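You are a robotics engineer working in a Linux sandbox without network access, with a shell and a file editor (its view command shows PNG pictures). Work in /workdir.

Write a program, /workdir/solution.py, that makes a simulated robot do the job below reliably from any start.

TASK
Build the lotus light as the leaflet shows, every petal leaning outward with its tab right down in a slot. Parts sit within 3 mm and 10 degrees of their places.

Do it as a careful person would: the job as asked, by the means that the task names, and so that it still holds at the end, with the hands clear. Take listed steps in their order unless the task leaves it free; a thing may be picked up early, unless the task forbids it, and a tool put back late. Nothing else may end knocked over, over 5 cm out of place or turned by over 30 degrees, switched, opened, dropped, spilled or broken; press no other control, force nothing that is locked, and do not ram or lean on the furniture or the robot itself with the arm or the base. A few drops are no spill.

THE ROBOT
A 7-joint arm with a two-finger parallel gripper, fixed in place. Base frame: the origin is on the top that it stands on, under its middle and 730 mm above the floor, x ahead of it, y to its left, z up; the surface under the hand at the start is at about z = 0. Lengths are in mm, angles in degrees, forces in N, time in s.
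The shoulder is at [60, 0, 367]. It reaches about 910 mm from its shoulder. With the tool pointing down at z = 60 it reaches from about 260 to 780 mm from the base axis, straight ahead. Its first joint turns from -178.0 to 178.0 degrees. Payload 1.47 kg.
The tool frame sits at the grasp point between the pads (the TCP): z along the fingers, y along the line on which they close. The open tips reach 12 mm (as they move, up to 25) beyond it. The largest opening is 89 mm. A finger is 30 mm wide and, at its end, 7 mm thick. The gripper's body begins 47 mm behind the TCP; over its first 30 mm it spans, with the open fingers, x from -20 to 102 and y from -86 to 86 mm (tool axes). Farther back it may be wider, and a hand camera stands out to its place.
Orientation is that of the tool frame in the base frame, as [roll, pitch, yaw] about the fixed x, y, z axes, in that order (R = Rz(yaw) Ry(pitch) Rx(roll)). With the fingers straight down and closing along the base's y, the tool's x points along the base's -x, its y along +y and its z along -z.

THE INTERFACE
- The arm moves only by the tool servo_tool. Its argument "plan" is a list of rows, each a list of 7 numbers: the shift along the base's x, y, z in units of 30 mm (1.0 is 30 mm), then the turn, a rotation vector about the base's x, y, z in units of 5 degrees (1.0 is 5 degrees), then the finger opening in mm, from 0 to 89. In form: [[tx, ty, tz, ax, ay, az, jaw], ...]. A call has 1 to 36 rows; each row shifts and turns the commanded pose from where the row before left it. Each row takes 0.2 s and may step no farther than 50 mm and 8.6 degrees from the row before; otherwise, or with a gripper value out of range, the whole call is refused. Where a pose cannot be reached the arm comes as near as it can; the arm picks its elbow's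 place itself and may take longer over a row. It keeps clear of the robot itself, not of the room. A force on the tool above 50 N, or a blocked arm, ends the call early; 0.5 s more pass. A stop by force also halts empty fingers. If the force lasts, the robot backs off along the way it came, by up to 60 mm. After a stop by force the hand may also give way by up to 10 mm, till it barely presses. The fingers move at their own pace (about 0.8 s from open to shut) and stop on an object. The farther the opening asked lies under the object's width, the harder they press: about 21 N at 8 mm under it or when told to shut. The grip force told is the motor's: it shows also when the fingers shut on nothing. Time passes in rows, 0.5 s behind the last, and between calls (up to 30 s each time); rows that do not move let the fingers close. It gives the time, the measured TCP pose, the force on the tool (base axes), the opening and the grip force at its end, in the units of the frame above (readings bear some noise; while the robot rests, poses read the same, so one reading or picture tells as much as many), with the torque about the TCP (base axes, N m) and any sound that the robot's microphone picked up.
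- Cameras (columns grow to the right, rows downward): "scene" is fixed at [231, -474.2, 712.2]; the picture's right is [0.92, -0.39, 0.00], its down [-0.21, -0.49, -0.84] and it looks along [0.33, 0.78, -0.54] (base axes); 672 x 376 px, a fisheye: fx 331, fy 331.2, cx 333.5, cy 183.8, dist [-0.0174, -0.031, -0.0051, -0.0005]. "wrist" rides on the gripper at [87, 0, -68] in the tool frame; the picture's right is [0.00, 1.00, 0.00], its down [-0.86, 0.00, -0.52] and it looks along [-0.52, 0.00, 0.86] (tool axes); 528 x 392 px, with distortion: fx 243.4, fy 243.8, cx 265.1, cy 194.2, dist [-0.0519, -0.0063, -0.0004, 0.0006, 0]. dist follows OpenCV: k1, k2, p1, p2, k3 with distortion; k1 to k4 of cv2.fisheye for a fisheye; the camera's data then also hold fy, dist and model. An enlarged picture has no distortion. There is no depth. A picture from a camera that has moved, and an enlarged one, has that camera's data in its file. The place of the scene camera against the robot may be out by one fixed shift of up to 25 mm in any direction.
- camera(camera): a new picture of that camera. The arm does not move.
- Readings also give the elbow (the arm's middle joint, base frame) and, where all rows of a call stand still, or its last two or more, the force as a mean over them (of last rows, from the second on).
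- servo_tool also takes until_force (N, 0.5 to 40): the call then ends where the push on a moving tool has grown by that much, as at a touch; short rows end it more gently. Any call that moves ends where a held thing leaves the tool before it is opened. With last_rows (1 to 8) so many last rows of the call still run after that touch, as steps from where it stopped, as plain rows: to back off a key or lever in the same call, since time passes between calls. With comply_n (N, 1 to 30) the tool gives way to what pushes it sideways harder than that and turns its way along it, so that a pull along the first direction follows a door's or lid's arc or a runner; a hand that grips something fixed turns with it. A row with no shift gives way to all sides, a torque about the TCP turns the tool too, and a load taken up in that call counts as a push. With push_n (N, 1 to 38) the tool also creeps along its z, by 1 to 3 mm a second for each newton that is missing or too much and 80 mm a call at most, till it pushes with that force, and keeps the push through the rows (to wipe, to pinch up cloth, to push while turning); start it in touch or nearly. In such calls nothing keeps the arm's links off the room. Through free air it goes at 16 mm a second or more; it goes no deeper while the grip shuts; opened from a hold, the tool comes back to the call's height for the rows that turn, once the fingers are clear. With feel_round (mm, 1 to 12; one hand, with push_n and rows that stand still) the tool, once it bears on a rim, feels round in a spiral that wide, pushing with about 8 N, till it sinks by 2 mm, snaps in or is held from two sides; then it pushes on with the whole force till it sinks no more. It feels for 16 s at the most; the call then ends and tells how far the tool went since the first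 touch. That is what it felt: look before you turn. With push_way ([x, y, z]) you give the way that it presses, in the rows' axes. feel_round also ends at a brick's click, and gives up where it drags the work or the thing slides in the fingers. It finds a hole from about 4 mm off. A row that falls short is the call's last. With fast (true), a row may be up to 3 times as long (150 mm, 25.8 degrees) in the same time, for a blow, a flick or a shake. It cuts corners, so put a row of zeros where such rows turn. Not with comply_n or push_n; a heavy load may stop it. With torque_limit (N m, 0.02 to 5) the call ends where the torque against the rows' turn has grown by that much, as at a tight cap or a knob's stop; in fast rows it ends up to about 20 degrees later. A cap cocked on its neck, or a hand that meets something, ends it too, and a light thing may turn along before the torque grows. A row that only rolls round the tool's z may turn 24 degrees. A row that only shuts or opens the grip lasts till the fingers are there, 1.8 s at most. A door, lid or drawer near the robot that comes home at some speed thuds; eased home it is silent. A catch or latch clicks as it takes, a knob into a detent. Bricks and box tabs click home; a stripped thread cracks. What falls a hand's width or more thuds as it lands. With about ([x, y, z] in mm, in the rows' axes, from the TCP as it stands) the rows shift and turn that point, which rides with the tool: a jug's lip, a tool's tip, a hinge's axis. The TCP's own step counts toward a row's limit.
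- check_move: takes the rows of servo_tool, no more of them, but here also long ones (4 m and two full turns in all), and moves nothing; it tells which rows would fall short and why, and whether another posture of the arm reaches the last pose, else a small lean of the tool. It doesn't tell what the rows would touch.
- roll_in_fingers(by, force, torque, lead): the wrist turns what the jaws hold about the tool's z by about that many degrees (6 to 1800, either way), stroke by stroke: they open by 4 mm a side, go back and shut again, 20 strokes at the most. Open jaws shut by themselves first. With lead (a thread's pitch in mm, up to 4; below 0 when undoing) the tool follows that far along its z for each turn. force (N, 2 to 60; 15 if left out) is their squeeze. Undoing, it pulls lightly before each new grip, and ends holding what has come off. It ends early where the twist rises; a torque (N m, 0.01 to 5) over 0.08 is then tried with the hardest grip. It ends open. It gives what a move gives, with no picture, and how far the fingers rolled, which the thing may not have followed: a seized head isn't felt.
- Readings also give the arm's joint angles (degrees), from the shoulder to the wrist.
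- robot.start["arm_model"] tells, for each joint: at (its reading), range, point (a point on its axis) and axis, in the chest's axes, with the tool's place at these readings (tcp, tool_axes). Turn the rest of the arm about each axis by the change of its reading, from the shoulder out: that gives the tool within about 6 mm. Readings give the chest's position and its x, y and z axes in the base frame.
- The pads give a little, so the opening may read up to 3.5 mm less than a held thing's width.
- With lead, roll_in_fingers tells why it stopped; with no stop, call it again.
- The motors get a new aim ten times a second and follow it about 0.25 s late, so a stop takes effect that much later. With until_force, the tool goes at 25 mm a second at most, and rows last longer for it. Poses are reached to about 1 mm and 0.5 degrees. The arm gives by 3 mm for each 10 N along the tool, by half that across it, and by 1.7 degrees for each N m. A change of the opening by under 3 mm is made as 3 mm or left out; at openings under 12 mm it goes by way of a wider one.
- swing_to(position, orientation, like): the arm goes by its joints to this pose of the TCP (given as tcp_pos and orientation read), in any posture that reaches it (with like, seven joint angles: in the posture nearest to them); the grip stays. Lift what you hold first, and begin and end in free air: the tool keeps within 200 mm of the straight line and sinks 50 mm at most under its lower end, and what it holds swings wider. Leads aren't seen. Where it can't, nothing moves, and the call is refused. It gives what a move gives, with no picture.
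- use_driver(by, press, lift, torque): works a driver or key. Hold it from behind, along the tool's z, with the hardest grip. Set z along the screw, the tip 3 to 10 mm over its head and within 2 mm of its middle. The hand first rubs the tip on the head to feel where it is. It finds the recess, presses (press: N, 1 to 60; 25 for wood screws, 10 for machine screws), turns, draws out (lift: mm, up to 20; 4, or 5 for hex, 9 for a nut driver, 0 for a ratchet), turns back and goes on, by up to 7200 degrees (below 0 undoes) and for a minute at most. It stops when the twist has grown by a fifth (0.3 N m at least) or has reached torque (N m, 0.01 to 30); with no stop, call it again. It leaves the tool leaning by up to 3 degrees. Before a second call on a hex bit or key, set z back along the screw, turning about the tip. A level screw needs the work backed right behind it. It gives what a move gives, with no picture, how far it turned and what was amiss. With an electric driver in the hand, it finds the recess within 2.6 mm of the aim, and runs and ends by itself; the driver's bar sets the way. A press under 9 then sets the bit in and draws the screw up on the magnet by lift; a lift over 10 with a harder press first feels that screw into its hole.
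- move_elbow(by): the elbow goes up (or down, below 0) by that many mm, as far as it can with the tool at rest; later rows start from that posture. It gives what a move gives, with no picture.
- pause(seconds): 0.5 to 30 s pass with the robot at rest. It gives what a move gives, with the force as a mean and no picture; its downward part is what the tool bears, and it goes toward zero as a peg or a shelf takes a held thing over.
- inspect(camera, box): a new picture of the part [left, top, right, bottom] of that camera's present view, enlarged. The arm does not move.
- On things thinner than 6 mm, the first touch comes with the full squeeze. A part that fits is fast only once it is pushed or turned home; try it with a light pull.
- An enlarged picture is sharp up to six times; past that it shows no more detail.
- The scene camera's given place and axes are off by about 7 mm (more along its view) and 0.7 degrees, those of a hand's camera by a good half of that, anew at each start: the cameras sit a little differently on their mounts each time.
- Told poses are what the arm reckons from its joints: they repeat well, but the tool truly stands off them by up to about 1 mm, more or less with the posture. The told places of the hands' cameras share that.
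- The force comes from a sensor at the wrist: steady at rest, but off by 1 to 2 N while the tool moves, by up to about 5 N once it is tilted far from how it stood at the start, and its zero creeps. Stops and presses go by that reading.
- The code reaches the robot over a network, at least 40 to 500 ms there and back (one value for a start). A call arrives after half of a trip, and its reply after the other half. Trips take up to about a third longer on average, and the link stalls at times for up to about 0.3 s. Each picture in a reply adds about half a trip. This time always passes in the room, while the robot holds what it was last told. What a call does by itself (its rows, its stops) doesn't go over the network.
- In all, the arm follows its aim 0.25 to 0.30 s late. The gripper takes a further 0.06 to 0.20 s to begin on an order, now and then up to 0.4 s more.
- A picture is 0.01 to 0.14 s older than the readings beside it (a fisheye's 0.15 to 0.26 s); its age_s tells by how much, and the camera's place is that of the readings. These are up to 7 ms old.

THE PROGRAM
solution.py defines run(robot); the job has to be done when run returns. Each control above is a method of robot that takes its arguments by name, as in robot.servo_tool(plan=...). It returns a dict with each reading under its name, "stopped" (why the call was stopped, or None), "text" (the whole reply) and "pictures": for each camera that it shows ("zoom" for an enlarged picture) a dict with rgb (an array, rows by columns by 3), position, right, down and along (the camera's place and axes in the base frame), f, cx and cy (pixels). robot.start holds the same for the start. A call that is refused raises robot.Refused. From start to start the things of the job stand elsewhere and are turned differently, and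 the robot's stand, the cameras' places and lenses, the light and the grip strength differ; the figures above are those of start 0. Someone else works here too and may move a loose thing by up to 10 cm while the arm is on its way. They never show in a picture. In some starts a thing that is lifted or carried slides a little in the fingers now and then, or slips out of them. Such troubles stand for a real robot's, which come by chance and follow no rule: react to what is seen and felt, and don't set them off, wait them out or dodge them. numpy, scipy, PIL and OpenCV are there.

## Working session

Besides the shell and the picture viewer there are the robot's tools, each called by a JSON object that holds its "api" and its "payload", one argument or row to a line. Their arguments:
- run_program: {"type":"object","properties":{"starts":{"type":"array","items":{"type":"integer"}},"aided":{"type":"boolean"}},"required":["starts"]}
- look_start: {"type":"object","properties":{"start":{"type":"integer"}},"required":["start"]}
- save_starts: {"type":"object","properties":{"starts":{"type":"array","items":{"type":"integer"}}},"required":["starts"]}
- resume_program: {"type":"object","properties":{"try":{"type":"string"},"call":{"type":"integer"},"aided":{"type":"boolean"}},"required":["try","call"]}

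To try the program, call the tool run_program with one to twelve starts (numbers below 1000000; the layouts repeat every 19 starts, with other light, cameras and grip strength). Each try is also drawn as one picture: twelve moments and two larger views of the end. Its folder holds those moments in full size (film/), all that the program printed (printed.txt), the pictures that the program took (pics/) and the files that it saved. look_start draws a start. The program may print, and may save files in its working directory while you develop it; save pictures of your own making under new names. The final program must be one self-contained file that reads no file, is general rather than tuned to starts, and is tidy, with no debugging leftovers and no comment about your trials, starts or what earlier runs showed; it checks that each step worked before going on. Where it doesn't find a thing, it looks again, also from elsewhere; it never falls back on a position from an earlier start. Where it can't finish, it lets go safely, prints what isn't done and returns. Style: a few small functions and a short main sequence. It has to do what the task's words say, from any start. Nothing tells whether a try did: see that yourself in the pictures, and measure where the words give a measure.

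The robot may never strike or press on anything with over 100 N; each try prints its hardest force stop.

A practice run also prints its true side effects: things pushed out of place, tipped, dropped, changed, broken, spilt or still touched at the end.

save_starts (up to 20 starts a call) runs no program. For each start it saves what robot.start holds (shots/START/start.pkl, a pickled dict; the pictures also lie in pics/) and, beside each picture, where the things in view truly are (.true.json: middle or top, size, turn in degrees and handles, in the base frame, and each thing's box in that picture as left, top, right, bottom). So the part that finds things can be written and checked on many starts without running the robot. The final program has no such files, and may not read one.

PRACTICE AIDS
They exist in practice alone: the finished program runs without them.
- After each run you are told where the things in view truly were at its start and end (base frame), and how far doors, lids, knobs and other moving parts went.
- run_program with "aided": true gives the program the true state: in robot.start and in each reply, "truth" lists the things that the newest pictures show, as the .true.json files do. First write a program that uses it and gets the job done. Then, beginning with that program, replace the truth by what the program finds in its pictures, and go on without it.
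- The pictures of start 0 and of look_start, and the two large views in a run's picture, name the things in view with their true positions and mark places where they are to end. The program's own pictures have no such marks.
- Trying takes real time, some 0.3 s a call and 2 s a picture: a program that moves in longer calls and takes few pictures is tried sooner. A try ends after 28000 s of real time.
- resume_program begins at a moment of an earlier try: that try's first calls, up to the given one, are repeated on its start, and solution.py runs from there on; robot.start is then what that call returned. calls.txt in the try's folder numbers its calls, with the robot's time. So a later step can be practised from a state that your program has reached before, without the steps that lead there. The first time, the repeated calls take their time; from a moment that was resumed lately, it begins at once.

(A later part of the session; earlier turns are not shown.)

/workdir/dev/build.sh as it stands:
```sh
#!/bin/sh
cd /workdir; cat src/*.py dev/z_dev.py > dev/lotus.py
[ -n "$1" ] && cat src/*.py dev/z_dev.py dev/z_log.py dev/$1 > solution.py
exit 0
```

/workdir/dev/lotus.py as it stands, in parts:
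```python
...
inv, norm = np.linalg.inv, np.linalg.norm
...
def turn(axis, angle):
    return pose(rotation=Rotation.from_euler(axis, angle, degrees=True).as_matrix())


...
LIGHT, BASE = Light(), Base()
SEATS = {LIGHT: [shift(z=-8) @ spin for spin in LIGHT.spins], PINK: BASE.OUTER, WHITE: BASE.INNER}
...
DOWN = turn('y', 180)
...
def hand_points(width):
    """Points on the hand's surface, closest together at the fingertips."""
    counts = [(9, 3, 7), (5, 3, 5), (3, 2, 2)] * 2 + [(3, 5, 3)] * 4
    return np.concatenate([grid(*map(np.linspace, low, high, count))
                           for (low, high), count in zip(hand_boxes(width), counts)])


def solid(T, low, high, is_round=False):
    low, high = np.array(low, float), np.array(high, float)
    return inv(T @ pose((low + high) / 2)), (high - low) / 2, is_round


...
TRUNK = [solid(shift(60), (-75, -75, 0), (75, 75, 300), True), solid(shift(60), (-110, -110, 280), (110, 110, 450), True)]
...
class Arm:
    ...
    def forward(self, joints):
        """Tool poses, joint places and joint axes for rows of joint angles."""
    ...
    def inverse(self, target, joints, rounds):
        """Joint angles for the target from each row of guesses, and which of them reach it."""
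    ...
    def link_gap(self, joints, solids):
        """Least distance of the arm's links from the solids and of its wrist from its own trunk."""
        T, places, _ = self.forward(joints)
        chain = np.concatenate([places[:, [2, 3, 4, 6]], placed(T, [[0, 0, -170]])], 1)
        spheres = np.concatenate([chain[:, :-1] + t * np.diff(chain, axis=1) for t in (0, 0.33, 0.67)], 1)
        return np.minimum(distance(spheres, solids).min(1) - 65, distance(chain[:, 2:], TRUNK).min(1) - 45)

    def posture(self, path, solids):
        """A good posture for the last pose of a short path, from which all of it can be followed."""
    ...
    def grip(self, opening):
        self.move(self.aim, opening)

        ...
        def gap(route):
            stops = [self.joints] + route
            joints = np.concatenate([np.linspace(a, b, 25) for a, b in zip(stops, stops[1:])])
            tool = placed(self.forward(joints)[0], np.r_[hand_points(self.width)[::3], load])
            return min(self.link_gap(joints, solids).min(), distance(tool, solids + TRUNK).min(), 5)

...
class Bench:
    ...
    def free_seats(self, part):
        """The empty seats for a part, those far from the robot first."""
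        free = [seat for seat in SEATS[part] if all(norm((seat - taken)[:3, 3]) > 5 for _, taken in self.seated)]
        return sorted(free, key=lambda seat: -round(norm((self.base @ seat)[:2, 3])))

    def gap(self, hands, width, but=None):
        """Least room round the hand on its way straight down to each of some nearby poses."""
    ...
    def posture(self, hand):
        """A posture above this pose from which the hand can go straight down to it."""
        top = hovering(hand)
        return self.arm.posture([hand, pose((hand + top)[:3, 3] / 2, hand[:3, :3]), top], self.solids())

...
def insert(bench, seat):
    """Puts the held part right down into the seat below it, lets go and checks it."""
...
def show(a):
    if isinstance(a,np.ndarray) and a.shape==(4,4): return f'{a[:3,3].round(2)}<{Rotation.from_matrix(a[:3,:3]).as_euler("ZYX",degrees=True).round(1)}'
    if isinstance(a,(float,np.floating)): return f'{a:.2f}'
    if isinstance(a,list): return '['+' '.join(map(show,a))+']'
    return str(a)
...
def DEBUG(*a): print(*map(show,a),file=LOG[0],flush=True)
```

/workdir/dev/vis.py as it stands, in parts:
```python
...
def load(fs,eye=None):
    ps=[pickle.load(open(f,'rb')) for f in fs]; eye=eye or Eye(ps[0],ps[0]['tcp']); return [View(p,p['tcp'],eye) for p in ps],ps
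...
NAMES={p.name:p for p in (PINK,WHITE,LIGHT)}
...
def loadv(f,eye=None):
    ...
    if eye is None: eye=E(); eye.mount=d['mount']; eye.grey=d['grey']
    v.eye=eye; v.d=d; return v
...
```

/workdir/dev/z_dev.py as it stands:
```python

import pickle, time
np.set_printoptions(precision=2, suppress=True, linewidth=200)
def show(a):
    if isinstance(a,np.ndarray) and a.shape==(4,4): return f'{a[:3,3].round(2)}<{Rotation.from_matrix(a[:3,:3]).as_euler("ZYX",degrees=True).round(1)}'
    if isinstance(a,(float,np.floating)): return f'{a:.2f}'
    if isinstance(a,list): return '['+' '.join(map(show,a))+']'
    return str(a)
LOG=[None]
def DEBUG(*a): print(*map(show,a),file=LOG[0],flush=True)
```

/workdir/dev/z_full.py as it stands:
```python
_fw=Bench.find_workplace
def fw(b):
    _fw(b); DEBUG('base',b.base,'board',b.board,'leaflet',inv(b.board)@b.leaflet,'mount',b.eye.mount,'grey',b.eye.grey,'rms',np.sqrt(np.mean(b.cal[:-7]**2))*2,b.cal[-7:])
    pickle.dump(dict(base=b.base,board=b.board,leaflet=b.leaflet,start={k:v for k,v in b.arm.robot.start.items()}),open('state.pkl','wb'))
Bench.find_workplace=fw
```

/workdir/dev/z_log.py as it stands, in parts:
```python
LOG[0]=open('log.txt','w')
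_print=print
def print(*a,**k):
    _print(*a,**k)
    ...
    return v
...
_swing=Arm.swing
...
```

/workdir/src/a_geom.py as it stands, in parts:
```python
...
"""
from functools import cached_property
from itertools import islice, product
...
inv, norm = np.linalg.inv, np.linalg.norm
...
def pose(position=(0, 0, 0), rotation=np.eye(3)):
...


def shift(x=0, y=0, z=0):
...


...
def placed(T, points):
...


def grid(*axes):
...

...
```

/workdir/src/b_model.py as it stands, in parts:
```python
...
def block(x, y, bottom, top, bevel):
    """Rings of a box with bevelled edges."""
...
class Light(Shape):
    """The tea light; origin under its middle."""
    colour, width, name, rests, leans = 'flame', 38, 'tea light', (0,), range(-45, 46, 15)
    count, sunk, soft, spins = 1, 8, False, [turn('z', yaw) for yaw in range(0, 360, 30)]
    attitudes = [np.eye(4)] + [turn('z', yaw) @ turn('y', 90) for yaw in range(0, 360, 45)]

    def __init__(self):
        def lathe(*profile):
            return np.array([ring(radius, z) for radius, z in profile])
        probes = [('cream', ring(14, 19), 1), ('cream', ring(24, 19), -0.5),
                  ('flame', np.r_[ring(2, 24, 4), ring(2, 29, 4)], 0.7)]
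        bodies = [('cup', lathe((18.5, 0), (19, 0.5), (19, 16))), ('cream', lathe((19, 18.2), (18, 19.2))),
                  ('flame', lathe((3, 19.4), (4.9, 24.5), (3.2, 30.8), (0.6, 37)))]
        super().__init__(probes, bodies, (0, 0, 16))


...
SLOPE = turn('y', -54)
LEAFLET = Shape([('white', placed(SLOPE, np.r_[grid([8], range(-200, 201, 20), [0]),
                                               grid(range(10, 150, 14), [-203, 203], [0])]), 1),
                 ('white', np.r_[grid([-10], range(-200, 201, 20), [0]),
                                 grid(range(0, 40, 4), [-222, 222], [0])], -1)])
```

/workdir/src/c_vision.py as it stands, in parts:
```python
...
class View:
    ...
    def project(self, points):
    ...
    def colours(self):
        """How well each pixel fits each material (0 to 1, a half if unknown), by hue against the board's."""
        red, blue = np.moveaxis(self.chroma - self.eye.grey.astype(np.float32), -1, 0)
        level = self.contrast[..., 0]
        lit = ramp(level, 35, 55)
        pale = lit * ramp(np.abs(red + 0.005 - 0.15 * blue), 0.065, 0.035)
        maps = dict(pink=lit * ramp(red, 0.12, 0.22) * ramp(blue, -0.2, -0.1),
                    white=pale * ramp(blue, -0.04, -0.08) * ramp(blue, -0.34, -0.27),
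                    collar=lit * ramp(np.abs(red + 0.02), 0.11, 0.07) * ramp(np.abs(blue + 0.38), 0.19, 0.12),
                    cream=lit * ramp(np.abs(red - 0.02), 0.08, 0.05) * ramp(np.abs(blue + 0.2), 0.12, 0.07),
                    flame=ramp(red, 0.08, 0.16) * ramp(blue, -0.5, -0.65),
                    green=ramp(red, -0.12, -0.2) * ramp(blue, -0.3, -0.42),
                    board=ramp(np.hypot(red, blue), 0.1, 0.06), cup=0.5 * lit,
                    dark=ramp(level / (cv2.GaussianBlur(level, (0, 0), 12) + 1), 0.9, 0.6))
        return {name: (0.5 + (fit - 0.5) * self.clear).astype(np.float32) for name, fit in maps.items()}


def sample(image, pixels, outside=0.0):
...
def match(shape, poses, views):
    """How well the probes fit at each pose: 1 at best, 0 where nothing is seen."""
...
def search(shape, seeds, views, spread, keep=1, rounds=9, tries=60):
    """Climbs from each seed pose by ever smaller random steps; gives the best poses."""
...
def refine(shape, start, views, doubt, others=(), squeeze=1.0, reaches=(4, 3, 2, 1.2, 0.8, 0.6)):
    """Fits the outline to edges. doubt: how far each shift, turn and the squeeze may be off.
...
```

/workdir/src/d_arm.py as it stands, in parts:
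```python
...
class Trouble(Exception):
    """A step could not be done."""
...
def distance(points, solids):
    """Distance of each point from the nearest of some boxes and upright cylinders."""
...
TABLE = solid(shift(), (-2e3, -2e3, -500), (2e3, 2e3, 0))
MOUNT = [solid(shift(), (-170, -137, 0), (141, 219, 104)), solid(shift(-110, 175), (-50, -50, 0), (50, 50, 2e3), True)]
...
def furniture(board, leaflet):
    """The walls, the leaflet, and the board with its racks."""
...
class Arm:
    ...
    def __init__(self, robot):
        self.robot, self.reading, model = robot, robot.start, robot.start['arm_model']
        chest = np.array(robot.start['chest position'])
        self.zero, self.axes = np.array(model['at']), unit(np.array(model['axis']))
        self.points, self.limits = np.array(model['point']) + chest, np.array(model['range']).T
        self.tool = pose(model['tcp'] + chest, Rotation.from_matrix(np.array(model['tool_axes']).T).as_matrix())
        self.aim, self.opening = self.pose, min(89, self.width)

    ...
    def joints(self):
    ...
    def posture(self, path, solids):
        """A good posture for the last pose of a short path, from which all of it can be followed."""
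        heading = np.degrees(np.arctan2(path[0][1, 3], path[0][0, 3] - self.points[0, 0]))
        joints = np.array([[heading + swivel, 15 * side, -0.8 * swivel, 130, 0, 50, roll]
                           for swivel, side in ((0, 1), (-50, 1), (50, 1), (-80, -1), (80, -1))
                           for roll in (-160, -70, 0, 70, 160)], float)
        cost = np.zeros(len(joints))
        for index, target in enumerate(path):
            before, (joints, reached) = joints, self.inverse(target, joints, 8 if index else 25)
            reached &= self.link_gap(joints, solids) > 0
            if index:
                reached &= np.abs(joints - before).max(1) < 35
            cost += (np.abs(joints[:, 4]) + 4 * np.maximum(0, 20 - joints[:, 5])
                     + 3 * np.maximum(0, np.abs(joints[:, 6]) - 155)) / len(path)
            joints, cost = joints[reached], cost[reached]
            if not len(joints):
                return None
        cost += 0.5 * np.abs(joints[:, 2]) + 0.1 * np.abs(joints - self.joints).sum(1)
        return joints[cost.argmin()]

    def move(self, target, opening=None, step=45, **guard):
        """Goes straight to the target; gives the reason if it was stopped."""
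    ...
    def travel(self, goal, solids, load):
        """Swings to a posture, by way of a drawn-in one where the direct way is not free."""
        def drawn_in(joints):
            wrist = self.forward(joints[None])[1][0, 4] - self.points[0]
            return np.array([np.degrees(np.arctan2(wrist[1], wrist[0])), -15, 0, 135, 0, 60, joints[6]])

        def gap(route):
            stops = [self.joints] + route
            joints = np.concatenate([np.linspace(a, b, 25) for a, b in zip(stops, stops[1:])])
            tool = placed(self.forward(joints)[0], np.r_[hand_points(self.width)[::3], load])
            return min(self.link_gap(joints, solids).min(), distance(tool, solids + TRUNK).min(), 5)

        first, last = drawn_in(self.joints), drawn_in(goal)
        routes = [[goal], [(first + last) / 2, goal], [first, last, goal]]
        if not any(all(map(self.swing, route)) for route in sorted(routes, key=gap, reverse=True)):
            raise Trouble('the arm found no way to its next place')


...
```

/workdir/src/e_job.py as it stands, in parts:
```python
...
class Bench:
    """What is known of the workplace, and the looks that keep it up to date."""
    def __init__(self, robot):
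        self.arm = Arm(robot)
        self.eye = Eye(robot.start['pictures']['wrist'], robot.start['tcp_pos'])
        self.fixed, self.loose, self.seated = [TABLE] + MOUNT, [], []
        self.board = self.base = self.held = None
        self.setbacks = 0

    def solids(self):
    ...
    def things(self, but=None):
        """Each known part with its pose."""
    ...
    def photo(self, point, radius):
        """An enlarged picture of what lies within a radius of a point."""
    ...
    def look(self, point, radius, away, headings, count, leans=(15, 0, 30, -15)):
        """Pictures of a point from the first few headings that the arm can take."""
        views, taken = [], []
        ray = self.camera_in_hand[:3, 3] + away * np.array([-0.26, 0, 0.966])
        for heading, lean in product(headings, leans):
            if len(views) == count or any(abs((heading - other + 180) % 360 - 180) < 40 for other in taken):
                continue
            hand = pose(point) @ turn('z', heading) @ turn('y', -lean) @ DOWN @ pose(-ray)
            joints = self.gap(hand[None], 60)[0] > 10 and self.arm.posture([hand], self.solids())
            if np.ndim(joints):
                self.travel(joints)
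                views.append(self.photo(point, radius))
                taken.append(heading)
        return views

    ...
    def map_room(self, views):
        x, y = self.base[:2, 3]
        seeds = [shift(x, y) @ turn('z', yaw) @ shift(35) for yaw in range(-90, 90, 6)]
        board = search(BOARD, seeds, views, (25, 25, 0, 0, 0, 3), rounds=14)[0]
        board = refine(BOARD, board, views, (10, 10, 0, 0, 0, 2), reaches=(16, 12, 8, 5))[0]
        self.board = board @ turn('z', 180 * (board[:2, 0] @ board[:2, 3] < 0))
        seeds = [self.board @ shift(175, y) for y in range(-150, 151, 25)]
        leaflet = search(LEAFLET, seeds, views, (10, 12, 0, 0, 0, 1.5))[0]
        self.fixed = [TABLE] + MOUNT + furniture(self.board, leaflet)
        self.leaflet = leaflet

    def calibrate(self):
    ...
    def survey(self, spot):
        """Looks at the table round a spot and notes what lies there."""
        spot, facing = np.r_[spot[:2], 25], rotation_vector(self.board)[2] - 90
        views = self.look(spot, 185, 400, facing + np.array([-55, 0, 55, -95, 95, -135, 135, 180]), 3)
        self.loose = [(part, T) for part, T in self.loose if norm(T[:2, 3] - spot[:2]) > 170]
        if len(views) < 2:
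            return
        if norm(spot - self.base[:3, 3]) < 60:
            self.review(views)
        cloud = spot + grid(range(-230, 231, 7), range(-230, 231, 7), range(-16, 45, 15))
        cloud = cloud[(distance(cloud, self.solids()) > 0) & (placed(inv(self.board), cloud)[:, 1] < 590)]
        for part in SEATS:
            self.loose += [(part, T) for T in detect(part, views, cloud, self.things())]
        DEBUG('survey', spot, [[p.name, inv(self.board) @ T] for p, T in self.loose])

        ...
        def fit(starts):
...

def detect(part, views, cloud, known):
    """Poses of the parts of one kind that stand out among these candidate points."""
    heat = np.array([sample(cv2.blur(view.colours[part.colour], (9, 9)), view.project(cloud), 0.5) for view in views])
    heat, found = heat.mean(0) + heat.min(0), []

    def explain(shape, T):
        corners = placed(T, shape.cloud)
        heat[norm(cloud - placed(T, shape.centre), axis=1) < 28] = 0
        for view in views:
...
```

```bash
cd /workdir; python - <<'E'
def sub(p,*pairs):
    s=open(p).read()
    for a,b in zip(pairs[::2],pairs[1::2]):
        assert s.count(a)==1,(p,a,s.count(a))
        s=s.replace(a,b)
    open(p,'w').write(s)
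open('dev/ed.py','w').write('''def sub(p,*pairs):
    p='/workdir/src/'+p; s=open(p).read()
    for a,b in zip(pairs[::2],pairs[1::2]):
        assert s.count(a)==1,(p,a,s.count(a))
        s=s.replace(a,b)
    open(p,'w').write(s)
def cut(p,a,b,new):
    p='/workdir/src/'+p; s=open(p).read(); i=s.index(a); j=s.index(b,i) if b else len(s); open(p,'w').write(s[:i]+new+s[j:])
''')
import sys; sys.path.insert(0,'dev')
from ed import *
sub('b_model.py',"'flame', 38, 'tea light'","'candle', 38, 'tea light'",
"""                                 grid(range(0, 40, 4), [-222, 222], [0])], -1)])""",
"""                                 grid(range(0, 40, 4), [-222, 222], [0])], -1)],
                [('white', placed(SLOPE @ shift(163), block(326, 420, -1, 0, 0.2)))])""")
sub('c_vision.py',"""        return {name: (0.5""","""        maps['candle'] = np.maximum(maps['cream'], maps['flame']) * cv2.dilate(maps['flame'], np.ones((31, 31)))
        return {name: (0.5""")
sub('d_arm.py',"self.aim, self.opening = self.pose, min(89, self.width)","self.aim, self.opening, self.barred = self.pose, min(89, self.width), []",
"""        cost += 0.5 * np.abs(joints[:, 2]) + 0.1 * np.abs(joints - self.joints).sum(1)
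        return joints[cost.argmin()]
""","""        cost += 0.5 * np.abs(joints[:, 2]) + 0.1 * np.abs(joints - self.joints).sum(1)
        allowed = [q for q in joints[cost.argsort()] if all(np.abs(q - bad).max() > 15 for bad in self.barred)]
        return allowed[0] if allowed else None
""","""            raise Trouble('the arm found no way""","""            self.barred.append(goal)
            raise Trouble('the arm found no way""")
sub('e_job.py',"""                self.travel(joints)
                views.append(self.photo(point, radius))
                taken.append(heading)
""","""                with suppress(Trouble):
                    self.travel(joints)
                    views.append(self.photo(point, radius))
                    taken.append(heading)
""","""        leaflet = search(LEAFLET, seeds, views, (10, 12, 0, 0, 0, 1.5))[0]
        self.fixed = [TABLE] + MOUNT + furniture(self.board, leaflet)
        self.leaflet = leaflet
""","""        self.leaflet = search(LEAFLET, seeds, views, (10, 12, 0, 0, 0, 1.5))[0]
        self.fixed = [TABLE] + MOUNT + furniture(self.board, self.leaflet)
""","self.board = self.base = self.held = None","self.board = self.leaflet = self.base = self.held = None",
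"""            self.loose += [(part, T) for T in detect(part, views, cloud, self.things())]
""","""            known = self.things() + [(LEAFLET, self.leaflet)]
            self.loose += [(part, T) for T in detect(part, views, cloud, known, self.solids())]
""")
cut('e_job.py','def detect(',None,'''def detect(part, views, cloud, known, solids):
    """Poses of the parts of one kind that stand out at these candidate points."""
    def blot(shape, T):
        for view in views:
            outline = cv2.convexHull(np.int32(view.project(placed(T, shape.cloud)).clip(-9999, 9999)))
            cv2.fillConvexPoly(view.colours[part.colour], outline, 0.5)

    def is_free(T):
        return distance(placed(T, part.cloud), solids).min() > -(part.sunk + 4) and T[2, 3] > -3

    for shape, T in known:
        blot(shape, T)
    found = []
    for _ in range(14):
        heat = np.array([sample(cv2.blur(v.colours[part.colour], (9, 9)), v.project(cloud), 0.5) for v in views])
        heat = heat.mean(0) + heat.min(0)
        if heat.max() < 1.25:
            break
        peak = cloud[heat.argmax()]
        cloud = cloud[norm(cloud - peak, axis=1) > 20]
        seeds = [pose(peak) @ attitude @ pose(-part.centre) for attitude in part.attitudes]
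        others = known + [(part, T) for T in found]
        fits = [refine(part, T, views, (5, 5, 5, 10, 10, 10), others)
                for T in search(part, seeds, views, (7, 7, 7, 10, 10, 10), keep=3, rounds=10)]
        T, quality = max(fits, key=lambda fit: fit[1] * is_free(fit[0]))
        DEBUG('detect', part.name, peak, T, [q for _, q in fits], match(part, T, views))
        if quality > 0.5 and match(part, T, views) > 0.25 and is_free(T):
            found.append(T)
            blot(part, T)
    return found
''')
sub('a_geom.py',"from functools","from contextlib import suppress\nfrom functools")
E
dev/build.sh z_full.py
cat > dev/t8.py <<'E'
from vis import *
# replay a survey: run first-last
run=sys.argv[1]; d0=glob.glob(f'/workdir/runs/{run}*')[0]; st=pickle.load(open(d0+'/state.pkl','rb'))
class R: start=st['start']
for arg in sys.argv[2:]:
    i,j=map(int,arg.split('-')); vs=[loadv(f'{d0}/v{k:03d}.pkl') for k in range(i,j+1)]; d=vs[0].d
    b=Bench(R); b.base=d['base']; b.board=d['board']; b.leaflet=st['leaflet']; b.fixed=[TABLE]+MOUNT+furniture(b.board,b.leaflet); b.look=lambda *a,**k:vs
    t=time.time(); b.survey(d['point']); print(time.time()-t)
E
python dev/t8.py 014 10-12 13-15 16-18 | cut -c1-250;  python dev/t8.py 013 10-12 13-15 16-18 | cut -c1-250
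```

```text
detect tea light [ 434.53 -109.87   24.  ] [ 439.56 -120.02    6.45]<[-9.3 -0.3 -1.6] [0.80 0.19 0.17] 0.96
detect white petal [ 252.53 -368.87   24.  ] [ 268.98 -329.95   22.52]<[-89.7   1.9   0.1] [0.76 0.65 0.66] 0.88
detect white petal [ 350.53 -361.87   24.  ] [ 358.98 -330.22   22.23]<[-89.8   1.6   0.2] [0.68 0.77 0.78] 0.95
detect white petal [ 532.53 -305.87   69.  ] [ 547.59 -336.76   35.49]<[ 61.7   2.2 -22.6] [0.63 0.54 0.49] 0.07
survey [ 384.53 -159.87   25.  ] [[tea light [115.07 -20.19   6.45]<[-9.3 -0.3 -1.6]] [white petal [ -55.69 -229.98   22.52]<[-89.8   1.9   0.1]] [white petal [  34.31 -230.33   22.23]<[-89.9   1.6   0.2]]]
0.9111697673797607
  base [-0.04  0.02 -0.09]<[-0.  0. -0.] 0.95
detect tea light [ 429.86 -126.74   24.  ] [ 440.17 -119.95    6.46]<[12.8 -0.5 -1.4] [0.80 0.27 0.20] 0.92
detect white petal [ 261.86 -329.74   54.  ] [ 268.74 -330.99   21.82]<[-90.1   0.7  -0.6] [0.79 0.79 0.79] 0.91
detect white petal [ 352.86 -329.74   54.  ] [ 359.29 -330.91   21.8 ]<[-91.    1.3  -0.1] [0.69 0.70 0.70] 0.49
survey [288.86 -99.74  25.  ] [[tea light [115.68 -20.12   6.46]<[12.8 -0.5 -1.4]] [white petal [ -55.93 -231.02   21.82]<[-90.2   0.7  -0.6]] [white petal [  34.62 -231.02   21.8 ]<[-91.1   1.3  -0.1]]]
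0.6759939193725586
detect white petal [ 211.66 -458.89   39.  ] [ 223.56 -430.58   22.38]<[-89.    2.5   0.3] [0.65 0.75 0.64] 0.95
detect white petal [ 260.66 -353.89   39.  ] [ 268.53 -330.82   22.39]<[-89.5   1.6   0.2] [0.80 0.80 0.80] 0.96
detect white petal [ 302.66 -451.89   39.  ] [ 313.59 -430.48   22.41]<[-89.4   2.1   0.2] [0.78 0.78 0.78] 0.97
detect white petal [ 344.66 -339.89   54.  ] [ 358.62 -330.65   22.44]<[-89.6   1.7   0.3] [0.79 0.79 0.79] 0.97
detect white petal [ 393.66 -444.89   54.  ] [ 403.82 -430.29   22.37]<[-89.6   2.3   0.4] [0.78 0.78 0.78] 0.98
detect white petal [ 526.66 -304.89   69.  ] [ 524.25 -308.97   41.65]<[-89.4 -21.7 -36. ] [0.25 0.55 0.32] 0.10
survey [ 364.66 -319.89   25.  ] [[white petal [-101.19 -330.58   22.38]<[-89.1   2.5   0.3]] [white petal [ -56.14 -230.85   22.39]<[-89.5   1.6   0.2]] [white petal [ -11.16 -330.55   22.41]<[-89.4   2.1   0.2]] [white petal [  33.95 -230.76   22.4
1.4841876029968262
detect tea light [365.66 205.35  24.  ] [378.29 205.26   6.42]<[31.9 -1.  -1.6] [0.67 0.31 0.25] 0.86
detect white petal [330.66 -25.65  39.  ] [362.94 -32.28  11.37]<[-137.7   72.4   -0.5] [0.80 0.80 0.60] 0.67
detect white petal [449.66  51.35  54.  ] [454.11  58.24  21.92]<[-44.2   1.9   0.3] [0.75 0.75 0.75] 0.91
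detect white petal [547.66  16.35  54.  ] [556.36  20.78  22.03]<[-43.3   2.8   0.4] [0.73 0.73 0.73] 0.77
detect white petal [484.66 -32.65  69.  ] [493.95 -44.05  21.72]<[-43.2   1.8   0.6] [0.74 0.69 0.69] 0.57
survey [343.66 197.35  25.  ] [[tea light [ 89.83 -79.28   6.42]<[-13.8  -1.   -1.6]] [white petal [ -90.99 -234.09   11.37]<[176.6  72.4  -0.5]] [white petal [  37.47 -236.19   21.92]<[-89.9   1.9   0.3]] [white petal [  82.01 -335.57   22.03]<[-89.
1.1949400901794434
detect pink petal [-63.67 347.06   9.  ] [-68.01 383.86  21.9 ]<[-43.6   0.8   0.3] [0.59 0.39 0.73] 0.92
detect pink petal [ -7.67 424.06  39.  ] [ -5.39 448.47  22.5 ]<[-43.8   2.1   0.2] [0.74 0.74 0.63] 0.97
detect pink petal [ 48.33 312.06  24.  ] [ 34.27 297.8   18.95]<[71.  38.6 37.7] [0.83 0.83 0.83] 0.75
detect pink petal [ 90.33 522.06  39.  ] [ 79.99 500.02  16.18]<[21.1 51.8  0.9] [0.78 0.78 0.78] 0.99
detect pink petal [104.33 382.06  39.  ] [105.7  403.07  21.07]<[-43.9   0.1   0.8] [0.76 0.76 0.75] 0.98
survey [ 33.33 409.06  25.  ] [[pink petal [-93.77 364.99  21.9 ]<[-89.3   0.8   0.3]] [pink petal [ -3.8  365.24  22.5 ]<[-89.6   2.1   0.2]] [pink petal [-84.02 231.67  18.95]<[25.3 38.6 37.7]] [pink petal [ 92.71 340.08  16.18]<[-24.6  51.8   0.9]
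1.3762001991271973
detect white petal [323.84 -64.75   9.  ] [361.27 -34.62  10.64]<[-133.9   72.8    2.8] [0.74 0.63 0.74] 0.91
detect white petal [ 351.84 -127.75    9.  ] [ 398.14 -132.93   11.15]<[175.8  73.9  -2.7] [0.80 0.80 0.61] 0.98
detect white petal [449.84  40.25  54.  ] [453.69  55.68  22.08]<[-44.9   0.7   0.4] [0.69 0.69 0.69] 0.94
detect white petal [491.84 -57.75  54.  ] [493.19 -46.4   22.06]<[-44.1   1.2   0.3] [0.75 0.75 0.74] 0.97
detect white petal [547.84  12.25  69.  ] [555.89  18.41  22.32]<[-43.9   2.2   0.4] [0.72 0.72 0.72] 0.96
detect white petal [ 680.84 -190.75   39.  ] [ 711.36 -183.92   52.93]<[ -9.9  72.8 131.7] [0.21 0.15 0.28] 0.14
detect white petal [ 666.84 -155.75   69.  ] [ 641.42 -168.59   87.63]<[  -1.7  -25.8 -167.4] [0.22 0.24 0.23] 0.14
detect white petal [ 673.84 -176.75   54.  ] [ 662.33 -209.37   60.91]<[  53.6  -56.7 -167.8] [0.23 0.29 0.23] 0.16
detect white petal [582.84 124.25  24.  ] [605.47 128.56 -17.16]<[-51.7 -28.2   3.1] [0.46 0.29 0.37] 0.23
detect white petal [596.84 124.25   9.  ] [609.51 132.14  -9.28]<[125.8 -10.5 -22. ] [0.47 0.47 0.37] 0.16
detect white petal [ 652.84 -204.75   54.  ] [ 651.78 -220.52   57.94]<[  38.5  -50.6 -162.6] [0.19 0.25 0.21] 0.15
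detect white petal [582.84 131.25  54.  ] [612.82 167.12  74.97]<[ 133.9   56.  -106.9] [0.31 0.26 0.33] 0.08
detect white petal [ 624.84 -197.75   69.  ] [ 638.66 -149.16   90.18]<[ 137.2   83.1 -116.6] [0.20 0.19 0.14] 0.10
detect white petal [ 645.84 -176.75   69.  ] [ 637.65 -208.96   64.4 ]<[-147.5   83.4 -174. ] [0.19 0.19 0.19] 0.13
survey [455.84  -2.75  25.  ] [[white petal [ -93.83 -234.52   10.64]<[-179.7   72.8    2.8]] [white petal [-138.5  -329.54   11.15]<[130.1  73.9  -2.7]] [white petal [  35.34 -237.68   22.08]<[-90.6   0.7   0.4]] [white petal [ -10.19 -337.21   22.0
3.6433119773864746
```

{"api": "run_program", "payload": {
  "starts": [9]
}}

```text
start 9: the program ran to its end; ended at 2565 s after 1386 calls; force stops 0; side effects: none; picture: runs/015_start9/film.png
truly, at the start (base frame, mm): electric tea light middle [440.0, -120.0, 25.0], turned -164.0 degrees; pink lotus petal middle [224.0, 247.0, 40.0], turned -90.0 degrees; pink lotus petal middle [314.0, 247.0, 40.0], turned -90.0 degrees; pink lotus petal middle [404.0, 247.0, 40.0], turned -90.0 degrees; pink lotus petal middle [269.0, 137.0, 40.0], turned -90.0 degrees; pink lotus petal middle [359.0, 137.0, 40.0], turned -90.0 degrees; white lotus petal middle [224.0, -440.0, 45.0], turned -90.0 degrees; white lotus petal middle [314.0, -440.0, 45.0], turned -90.0 degrees; white lotus petal middle [404.0, -440.0, 45.0], turned -90.0 degrees; white lotus petal middle [269.0, -340.0, 45.0], turned -90.0 degrees; white lotus petal middle [359.0, -340.0, 45.0], turned -90.0 degrees; lotus base middle [289.0, -100.0, 16.0], turned -90.0 degrees; lotus project board middle [324.0, -100.0, 11.0], turned -90.0 degrees; lotus leaflet middle [589.0, -100.0, 133.0],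 turned -90.0 degrees
truly, at the end (base frame, mm): electric tea light middle [425.0, 85.0, 25.0], turned -158.0 degrees; pink lotus petal middle [224.0, 247.0, 40.0], turned -90.0 degrees; pink lotus petal middle [314.0, 247.0, 40.0], turned -90.0 degrees; pink lotus petal middle [404.0, 247.0, 40.0], turned -90.0 degrees; pink lotus petal middle [269.0, 137.0, 40.0], turned -90.0 degrees; pink lotus petal middle [359.0, 137.0, 40.0], turned -90.0 degrees; white lotus petal middle [224.0, -440.0, 45.0], turned -90.0 degrees; white lotus petal middle [314.0, -440.0, 45.0], turned -90.0 degrees; white lotus petal middle [404.0, -440.0, 45.0], turned -90.0 degrees; white lotus petal middle [269.0, -340.0, 45.0], turned -90.0 degrees; white lotus petal middle [359.0, -340.0, 45.0], turned -90.0 degrees; lotus base middle [289.0, -100.0, 16.0], turned -90.0 degrees; lotus project board middle [324.0, -100.0, 11.0], turned -90.0 degrees; lotus leaflet middle [589.0, -100.0, 133.0], turned -90.0 degrees
Looking again: the arm found no way to its next place.
Looking again: the arm found no way to its next place.
Not in place: tea light, pink petal, pink petal, pink petal, pink petal, pink petal, white petal, white petal, white petal, white petal, white petal.
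```

```bash
cd /workdir; grep -v "^detect" runs/015_start9/log.txt | cut -c1-220 | sed -n 11,90p
```

```text
photo 10 49.10 [ 466.6 -102.5  328.1]<[ 34.8  14.9 179.9]
photo 11 51.80 [384.2 -60.  328.2]<[ 89.8  15.1 180. ]
photo 12 55.00 [ 370.2 -149.6  343.5]<[144.9  -0.1 179.8]
survey [ 384.42 -159.84   25.  ] [[tea light [115.43 -20.16   6.69]<[-1.4 -0.3 -1.2]] [white petal [ -55.95 -229.94   22.72]<[-90.1   1.6  -0.2]] [white petal [  34.16 -230.3    22.58]<[-89.6   1.6   0.4]]]
PICK tea light [115.43 -20.16   6.69]<[-1.4 -0.3 -1.2] grasp [-5.    0.   18.06]<[0. 0. 0.] lean 1.20 3.97
photo 13 61.70 [ 434.7 -119.1  190. ]<[ 178.6    0.3 -178.9]
  seen [-0.08  0.37  0.86]<[ 0.1 -0.2  1.1] 0.80
photo 14 63.90 [ 434.9 -119.8   86.3]<[178.5   0.4 180. ]
  seen [-0.16  0.32  1.21]<[ 0.7 -0.3  1.2] 0.80
  closed 37.60 21.30 [0.20 -0.10 0.20]
  grip 26.00 37.60 27.60
  grip 26.00 37.60 27.30
photo 15 73.30 [ 434.3 -119.9  190.2]<[ 179.3    0.6 -179.9]
  held [ 0.31  0.06 -0.81]<[-0.1  0.4  0.1] 0.71 37.60 27.30
SWING False [  62.1    18.7   -98.83  144.85 -150.97  -41.64  -89.32] [  70.2  -31.   -88.1  141.2  -43.4   48.3 -165.1] None
SWING False [  62.1    18.7   -98.83  144.85 -150.97  -41.64  -89.32] [ -27.6  -15.    -1.2  135.    -0.2   60.1 -126.9] None
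SWING False [  62.1    18.7   -98.83  144.85 -150.97  -41.64  -89.32] [-31.4 -15.   -1.4 135.1  -0.5  60.  -88.9] None
!! Looking again: the arm found no way to its next place.
photo 16 84.80 [ 465.6 -151.9  328.8]<[ 34.8  15.1 179.8]
photo 17 87.50 [ 383.9 -109.5  328.3]<[ 89.9  15.  180. ]
photo 18 90.50 [ 302.2 -151.9  328.1]<[ 144.7   14.9 -180. ]
survey [ 383.8 -209.3   25. ] [[white petal [ -55.95 -230.04   22.58]<[-89.5   2.    0.3]] [white petal [ -11.2  -330.3    22.26]<[-89.2   1.7   0.1]] [white petal [  34.   -230.24   22.39]<[-89.6   2.1   0.3]] [white pe
SWING False [  60.58   15.35  -95.77  143.56 -155.46  -40.62 -114.16] [  -8.   -55.4  -20.2  160.7  -23.2   59.9 -157.2] None
SWING False [  60.58   15.35  -95.77  143.56 -155.46  -40.62 -114.16] [ -33.5  -15.    -2.4  135.    -0.5   59.9 -135.6] None
SWING False [  60.58   15.35  -95.77  143.56 -155.46  -40.62 -114.16] [ -30.1  -15.    -1.7  135.    -0.6   60.1 -114.1] None
!! Looking again: the arm found no way to its next place.
photo 19 104.20 [ 468.8 -146.4  328.5]<[  34.8   15.2 -180. ]
photo 20 106.80 [ 386.7 -104.1  327.9]<[ 89.8  14.9 180. ]
photo 21 109.90 [ 305.4 -146.6  327.8]<[ 144.9   15.1 -179.7]
survey [ 387.4 -204.3   25. ] [[white petal [ -55.95 -230.04   22.58]<[-89.5   2.    0.3]] [white petal [ -11.2  -330.3    22.26]<[-89.2   1.7   0.1]] [white petal [  79.11 -330.9    22.14]<[-90.2   1.4   0.3]] [white pe
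place tea light 0.41 True None
  grip 26.00 37.60 27.40
photo 22 132.60 [506.9 142.5 327.9]<[ 35.   14.7 180. ]
photo 23 135.20 [424.3 184.7 328.6]<[ 89.9  15.1 179.9]
photo 24 138.00 [342.8 142.5 328.3]<[ 144.9   15.  -179.9]
survey [424.86  85.09  25.  ] [[white petal [ -55.95 -230.04   22.58]<[-89.5   2.    0.3]] [white petal [ -11.2  -330.3    22.26]<[-89.2   1.7   0.1]] [white petal [  79.11 -330.9    22.14]<[-90.2   1.4   0.3]] [white pe
PICK tea light [ 99.94 185.2    6.8 ]<[ 1.2 -0.2 -1.2] grasp [-5.    0.   18.06]<[-60.   0.  -0.] lean 1.20 17.18
photo 25 145.90 [422.7  90.6 190. ]<[ 121.2    0.9 -179.4]
  seen [0.25 0.26 0.59]<[ 0.3 -0.1  0.7] 0.82
photo 26 148.00 [421.6  90.2  86.4]<[ 121.4    0.7 -179.9]
  seen [0.11 0.13 0.38]<[ 1.4 -0.3  0.8] 0.66
  closed 37.60 21.50 [0.10 -0.40 0.00]
  grip 26.00 37.60 28.10
  grip 26.00 37.60 27.50
photo 27 157.60 [421.5  89.5 189.8]<[122.3   0.6 180. ]
  held [-0.18 -0.3   0.07]<[-0.2  0.4  0.2] 0.75 37.60 27.50
place tea light 0.34 True None
  grip 26.00 37.60 27.30
photo 28 177.60 [506.3 142.4 328. ]<[  34.8   14.8 -179.8]
photo 29 180.10 [424.3 184.6 327.8]<[ 90.1  14.9 179.8]
photo 30 182.90 [342.7 142.  327.6]<[ 145.1   15.1 -179.8]
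survey [424.86  85.09  25.  ] [[white petal [ -55.95 -230.04   22.58]<[-89.5   2.    0.3]] [white petal [ -11.2  -330.3    22.26]<[-89.2   1.7   0.1]] [white petal [  79.11 -330.9    22.14]<[-90.2   1.4   0.3]] [white pe
PICK tea light [100.21 184.91   5.94]<[-8.3 -0.4 -1.1] grasp [-5.    0.   18.06]<[-60.   0.  -0.] lean 1.16 21.57
photo 31 190.10 [423.1  90.6 190.2]<[ 111.5    1.2 -179.8]
  seen [0.42 0.53 1.28]<[0.  0.1 0.6] 0.81
photo 32 192.20 [423.8  90.3  85.9]<[ 111.5    0.6 -179.9]
  seen [0.45 0.7  1.77]<[-0.7  0.1  0.6] 0.78
  closed 37.20 16.50 [0.70 -0.40 -0.40]
  grip 26.00 37.20 26.90
  grip 26.00 37.20 27.20
photo 33 202.40 [423.1  90.6 190.2]<[ 110.9    0.6 -180. ]
  held [-0.02 -0.25 -0.26]<[0.1 0.2 0.1] 0.72 37.20 27.20
place tea light 0.32 True None
  grip 26.00 37.20 27.10
photo 34 222.80 [506.9 142.5 328.5]<[ 34.7  15.1 180. ]
photo 35 225.30 [424.6 185.4 328.1]<[ 90.   15.  179.9]
photo 36 228.10 [343.2 142.3 328. ]<[ 145.    14.9 -180. ]
survey [424.86  85.09  25.  ] [[white petal [ -55.95 -230.04   22.58]<[-89.5   2.    0.3]] [white petal [ -11.2  -330.3    22.26]<[-89.2   1.7   0.1]] [white petal [  79.11 -330.9    22.14]<[-90.2   1.4   0.3]] [white pe
PICK tea light [ 99.61 184.06   5.95]<[13.4 -0.  -1.4] grasp [-5.    0.   18.06]<[60.  0.  0.] lean 1.35 25.64
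photo 37 238.20 [422.8  80.3 190.1]<[-106.6   -1.1 -179.4]
  seen [0.11 0.75 1.33]<[ 0.3 -0.1  1.8] 0.80
photo 38 240.30 [422.6  80.7  86.2]<[-106.5    0.1  179.9]
  seen [0.02 0.69 1.62]<[ 0.4 -0.1  1.8] 0.81
  closed 38.00 21.30 [0.20 -0.30 -0.10]
  grip 26.00 38.00 27.30
  grip 26.00 38.00 27.40
photo 39 249.90 [422.4  79.9 189.7]<[-106.5    0.2  180. ]
  held [ 0.09  0.13 -0.55]<[-0.2  0.2 -0. ] 0.64 38.00 27.40
place tea light -0.14 True None
  grip 26.00 38.00 27.10
```

```bash
cd /workdir; cat > dev/off.py <<'E'
from vis import *
def bench_of(run,k=None):
    d0=glob.glob(f'/workdir/runs/{run}*')[0]; st=pickle.load(open(d0+'/state.pkl','rb'))
    class R: start=st['start']
    b=Bench(R); b.base=st['base']; b.board=st['board']; b.leaflet=st['leaflet']; b.fixed=[TABLE]+MOUNT+furniture(b.board,b.leaflet); b.dir=d0
    if k:
        v=loadv(f'{d0}/v{k:03d}.pkl'); d=v.d; b.base=d['base']; b.view=v; b.eye.mount=d['mount']; b.eye.grey=d['grey']
        for n,T in d['things']:
            s=[s for s in SEATS[NAMES[n]] if np.abs(b.base@s-T).max()<1e-6]
            if s: b.seated.append((NAMES[n],s[0]))
            else: b.loose.append((NAMES[n],T))
        if d['held']: b.held=(NAMES[d['held'][0]],d['held'][1])
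        b.arm.reading=dict(b.arm.reading,tcp_pos=v.hand[:3,3],orientation=Rotation.from_matrix(v.hand[:3,:3]).as_euler('xyz',degrees=True),width=v.width)
    return b
E
cat > dev/t7.py <<'E'
from off import *
b=bench_of('015',27); a=b.arm
for s in b.free_seats(LIGHT):
    h=b.base@s@inv(b.held[1]); q,ok=a.inverse(h,np.array([[-23,10,0,140,0,40,r] for r in (-160,-70,0,70,160)],float),30)
    print(show(h),b.gap(h[None],30),b.posture(h),q[ok][:1],a.link_gap(q[ok][:1],b.solids()))
q=q[ok][:1]; T,P,_=a.forward(q); print(P[0].round(0))
E
python dev/t7.py
```

```text
[286.24 -95.57  52.81]<[ 119.7   -0.  -179.8] [1.74] None [[ -19.71   10.95    2.38  171.     18.16   -1.9  -155.2 ]] [17.96]
[284.52 -97.45  52.81]<[ 149.7   -0.  -179.8] [1.74] None [[ -24.59   10.99   -5.15  171.    -21.96   -2.09 -157.39]] [17.95]
[283.96 -99.93  52.81]<[ 179.7   -0.  -179.8] [1.74] None [[ -39.2    12.44    0.53  167.25  -55.44    0.34 -162.93]] [38.66]
[ 284.72 -102.36   52.81]<[-150.3   -0.  -179.8] [1.74] [  61.09   21.89  -98.85  145.14 -147.47  -43.03  -93.05] [[-19.93  11.41   4.07 170.19  29.27  -1.96 105.13]] [22.32]
[ 286.6  -104.08   52.81]<[-120.3   -0.  -179.8] [1.74] [  60.72   17.93  -96.7   143.95 -152.44  -41.39 -117.32] [[   7.43   27.7   -46.42  152.42 -109.98  -21.   -163.84]] [73.88]
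[ 289.08 -104.64   52.81]<[ -90.3   -0.  -179.8] [1.74] None [[  -9.59   24.43  -25.9   146.1  -137.04  -15.53 -164.99]] [82.49]
[ 291.51 -103.88   52.81]<[ -60.3   -0.  -179.8] [1.74] None [[ -19.08   24.37  -10.05  141.97 -162.6   -14.51 -164.8 ]] [84.98]
[ 293.23 -102.01   52.81]<[ -30.3   -0.  -179.8] [1.74] None [[-12.74  12.37   0.33 167.43  41.71   0.17 -23.81]] [37.71]
[293.79 -99.52  52.81]<[  -0.3   -0.  -179.8] [1.74] None [[-16.69  11.88   2.18 168.58  30.99  -0.49 -45.23]] [31.4]
[293.03 -97.09  52.81]<[  29.7   -0.  -179.8] [1.74] None [[-18.01  11.58   2.47 169.3   25.14  -0.82 -70.41]] [27.44]
[291.16 -95.37  52.81]<[  59.7   -0.  -179.8] [1.74] [-106.74   10.87   91.34  142.29  162.84  -39.43  118.38] [[-19.69  11.21   2.21 170.21  16.98  -1.28 -94.19]] [22.41]
[288.67 -94.81  52.81]<[  89.7   -0.  -179.8] [1.74] [-107.44   18.92   96.76  144.14  151.25  -42.09  102.23] [[ -20.87   10.92    1.15  170.97    9.16   -1.72 -118.58]] [18.17]
[[ 60.   0. 367.]
 [ 60.   0. 367.]
 [112. -20. 655.]
 [160. -37. 645.]
 [223. -58. 300.]
 [223. -58. 300.]
 [289. -95. 203.]]
```

```bash
cd /workdir; cat > dev/t9.py <<'E'
from off import *
import re
b=bench_of('015'); a=b.arm
for f in sys.argv[1:]:
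  seen=set()
  for l in open(glob.glob(f'runs/{f}*')[0]+'/log.txt'):
    if not l.startswith('SWING False'): continue
    g,s=[np.array(x.split(),float) for x in re.findall(r'\[(.*?)\]',l)[:2]]
    key=tuple(np.r_[g,s]//8)
    if key in seen: continue
    seen.add(key)
    Q=np.linspace(s,g,30); T,P,_=a.forward(Q); p=T[:,:3,3]; d=p[-1]-p[0]; t=np.clip((p-p[0])@d/(d@d+1e-9),0,1)
    print(s,g,'dev',norm(p-p[0]-t[:,None]*d,axis=1).max().round(),'sink',(min(p[0,2],p[-1,2])-p[:,2].min()).round(),'link',a.link_gap(Q,MOUNT).min().round(),'hand',distance(placed(T,hand_points(40)),TRUNK+MOUNT).min().round(),p[-1])
E
python dev/t9.py 014 015; grep -h -B0 "refus" runs/015*/calls.txt | head -3; ls runs/015_start9/film | head -20
```

```text
[ -65.   -32.2   -8.   143.3   -4.4   68.6 -160.4] [-91.21 -51.19  -7.69 159.11   7.92  64.79 115.6 ] dev 3.0 sink 0.0 link -6.0 hand 59.0 [  62.73 -263.06  328.29]
[-90.2 -15.    0.6 134.9   0.2  60.2 -22.8] [-91.21 -51.19  -7.69 159.11   7.92  64.79 115.6 ] dev 14.0 sink 0.0 link 52.0 hand 59.0 [  62.73 -263.06  328.29]
[-105.8  -15.1    2.2  135.1    0.9   60.   114.6] [-91.21 -51.19  -7.69 159.11   7.92  64.79 115.6 ] dev 12.0 sink 0.0 link 53.0 hand 59.0 [  62.73 -263.06  328.29]
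[-88.6 -14.9  -1.  134.8  -0.2  60.1 -22.5] [-91.21 -51.19  -7.69 159.11   7.92  64.79 115.6 ] dev 14.0 sink 0.0 link 51.0 hand 59.0 [  62.73 -263.06  328.29]
[-101.5  -15.1   -1.7  135.1   -0.4   59.8  115.8] [-91.21 -51.19  -7.69 159.11   7.92  64.79 115.6 ] dev 11.0 sink 0.0 link 53.0 hand 59.0 [  62.73 -263.06  328.29]
[ -66.   -32.    -7.2  143.1   -4.    68.7 -160.5] [-91.21 -51.19  -7.69 159.11   7.92  64.79 115.6 ] dev 3.0 sink 0.0 link -3.0 hand 59.0 [  62.73 -263.06  328.29]
[-89.2 -15.   -0.4 135.    0.   60.1 -22.8] [-91.21 -51.19  -7.69 159.11   7.92  64.79 115.6 ] dev 14.0 sink 0.0 link 52.0 hand 59.0 [  62.73 -263.06  328.29]
[  70.2  -31.   -88.1  141.2  -43.4   48.3 -165.1] [  62.1    18.7   -98.83  144.85 -150.97  -41.64  -89.32] dev 99.0 sink 4.0 link 91.0 hand 62.0 [ 284.15 -102.49  189.99]
[ -27.6  -15.    -1.2  135.    -0.2   60.1 -126.9] [  62.1    18.7   -98.83  144.85 -150.97  -41.64  -89.32] dev 134.0 sink 12.0 link 58.0 hand 62.0 [ 284.15 -102.49  189.99]
[-31.4 -15.   -1.4 135.1  -0.5  60.  -88.9] [  62.1    18.7   -98.83  144.85 -150.97  -41.64  -89.32] dev 139.0 sink 12.0 link 56.0 hand 62.0 [ 284.15 -102.49  189.99]
[  -8.   -55.4  -20.2  160.7  -23.2   59.9 -157.2] [  60.58   15.35  -95.77  143.56 -155.46  -40.62 -114.16] dev 175.0 sink 13.0 link 36.0 hand 33.0 [ 286.14 -104.5   190.  ]
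[ -33.5  -15.    -2.4  135.    -0.5   59.9 -135.6] [  60.58   15.35  -95.77  143.56 -155.46  -40.62 -114.16] dev 146.0 sink 9.0 link 56.0 hand 73.0 [ 286.14 -104.5   190.  ]
[ -30.1  -15.    -1.7  135.    -0.6   60.1 -114.1] [  60.58   15.35  -95.77  143.56 -155.46  -40.62 -114.16] dev 138.0 sink 9.0 link 57.0 hand 73.0 [ 286.14 -104.5   190.  ]
00_0s.png
01_55s.png
02_135s.png
03_223s.png
04_351s.png
05_667s.png
06_827s.png
07_1137s.png
08_1399s.png
09_1724s.png
10_2362s.png
11_2565s.png
```

View /workdir/runs/015_start9/film.png

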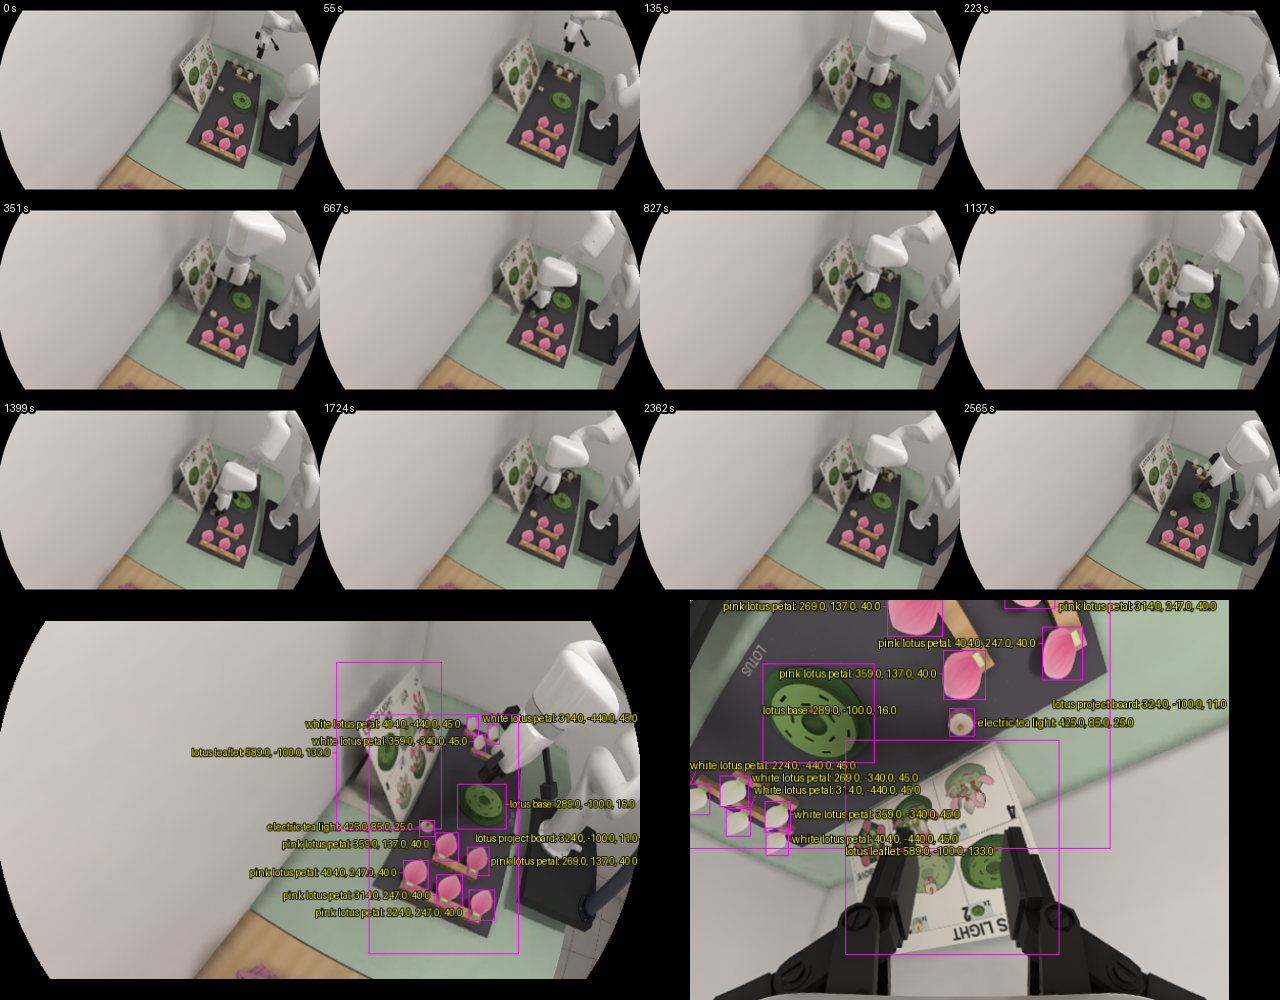

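```bash
cd /workdir; cat > dev/z_probe.py <<'E'
def run(robot):
    b=Bench(robot); a=b.arm; a.grip(40); rng=np.random.default_rng(1); out=[]
    sol=[TABLE]+MOUNT+[solid(shift(),(490,-2e3,0),(900,2e3,2e3)),solid(shift(),(-2e3,-2e3,0),(2e3,2e3,95))]
    def sw(q):
        s=a.joints; ok=_swing(a,q); out.append(('swing',s,q,ok,a.joints,a.reading['stopped'])); return ok
    def drawn(j):
        w=a.forward(j[None])[1][0,4]-a.points[0]; return np.array([np.degrees(np.arctan2(w[1],w[0])),-15,0,135,0,60,j[6]])
    def free(q):
        Q=np.linspace(a.joints,q,25); T=a.forward(Q)[0]
        return a.link_gap(Q,sol).min()>-15 and distance(placed(T,hand_points(40)[::3]),sol).min()>0
    n=0
    while n<160:
        T=shift(rng.uniform(200,380),rng.uniform(-250,220),190)@turn('z',rng.uniform(0,360))@turn('y',-rng.uniform(-25,30))@DOWN
        h=np.degrees(np.arctan2(T[1,3],T[0,3]-60)); s=rng.uniform(-100,100); flip=rng.random()<.6
        q,ok=a.inverse(T,np.array([[h+s,rng.uniform(-25,25),-.9*s,145,flip*rng.choice([-150,150]),-35 if flip else 40,r] for r in (-150,-50,50,150)],float),30)
        ok&=a.link_gap(q,sol)>-15
        if not ok.any(): continue
        q=q[ok][0]
        if not free(q): continue
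        n+=1
        good=sw(q)
        if not good:
            d=drawn(q)
            if free(d) and sw(d) and free(q): good=sw(q)
        if good:
            r=robot.check_move(plan=[[0,0,-.5,0,0,0,40]]*9); out.append(('check',a.joints,r['text']))
        pickle.dump(out,open('probe.pkl','wb'))
E
dev/build.sh z_probe.py
```

```text
(no output)
```

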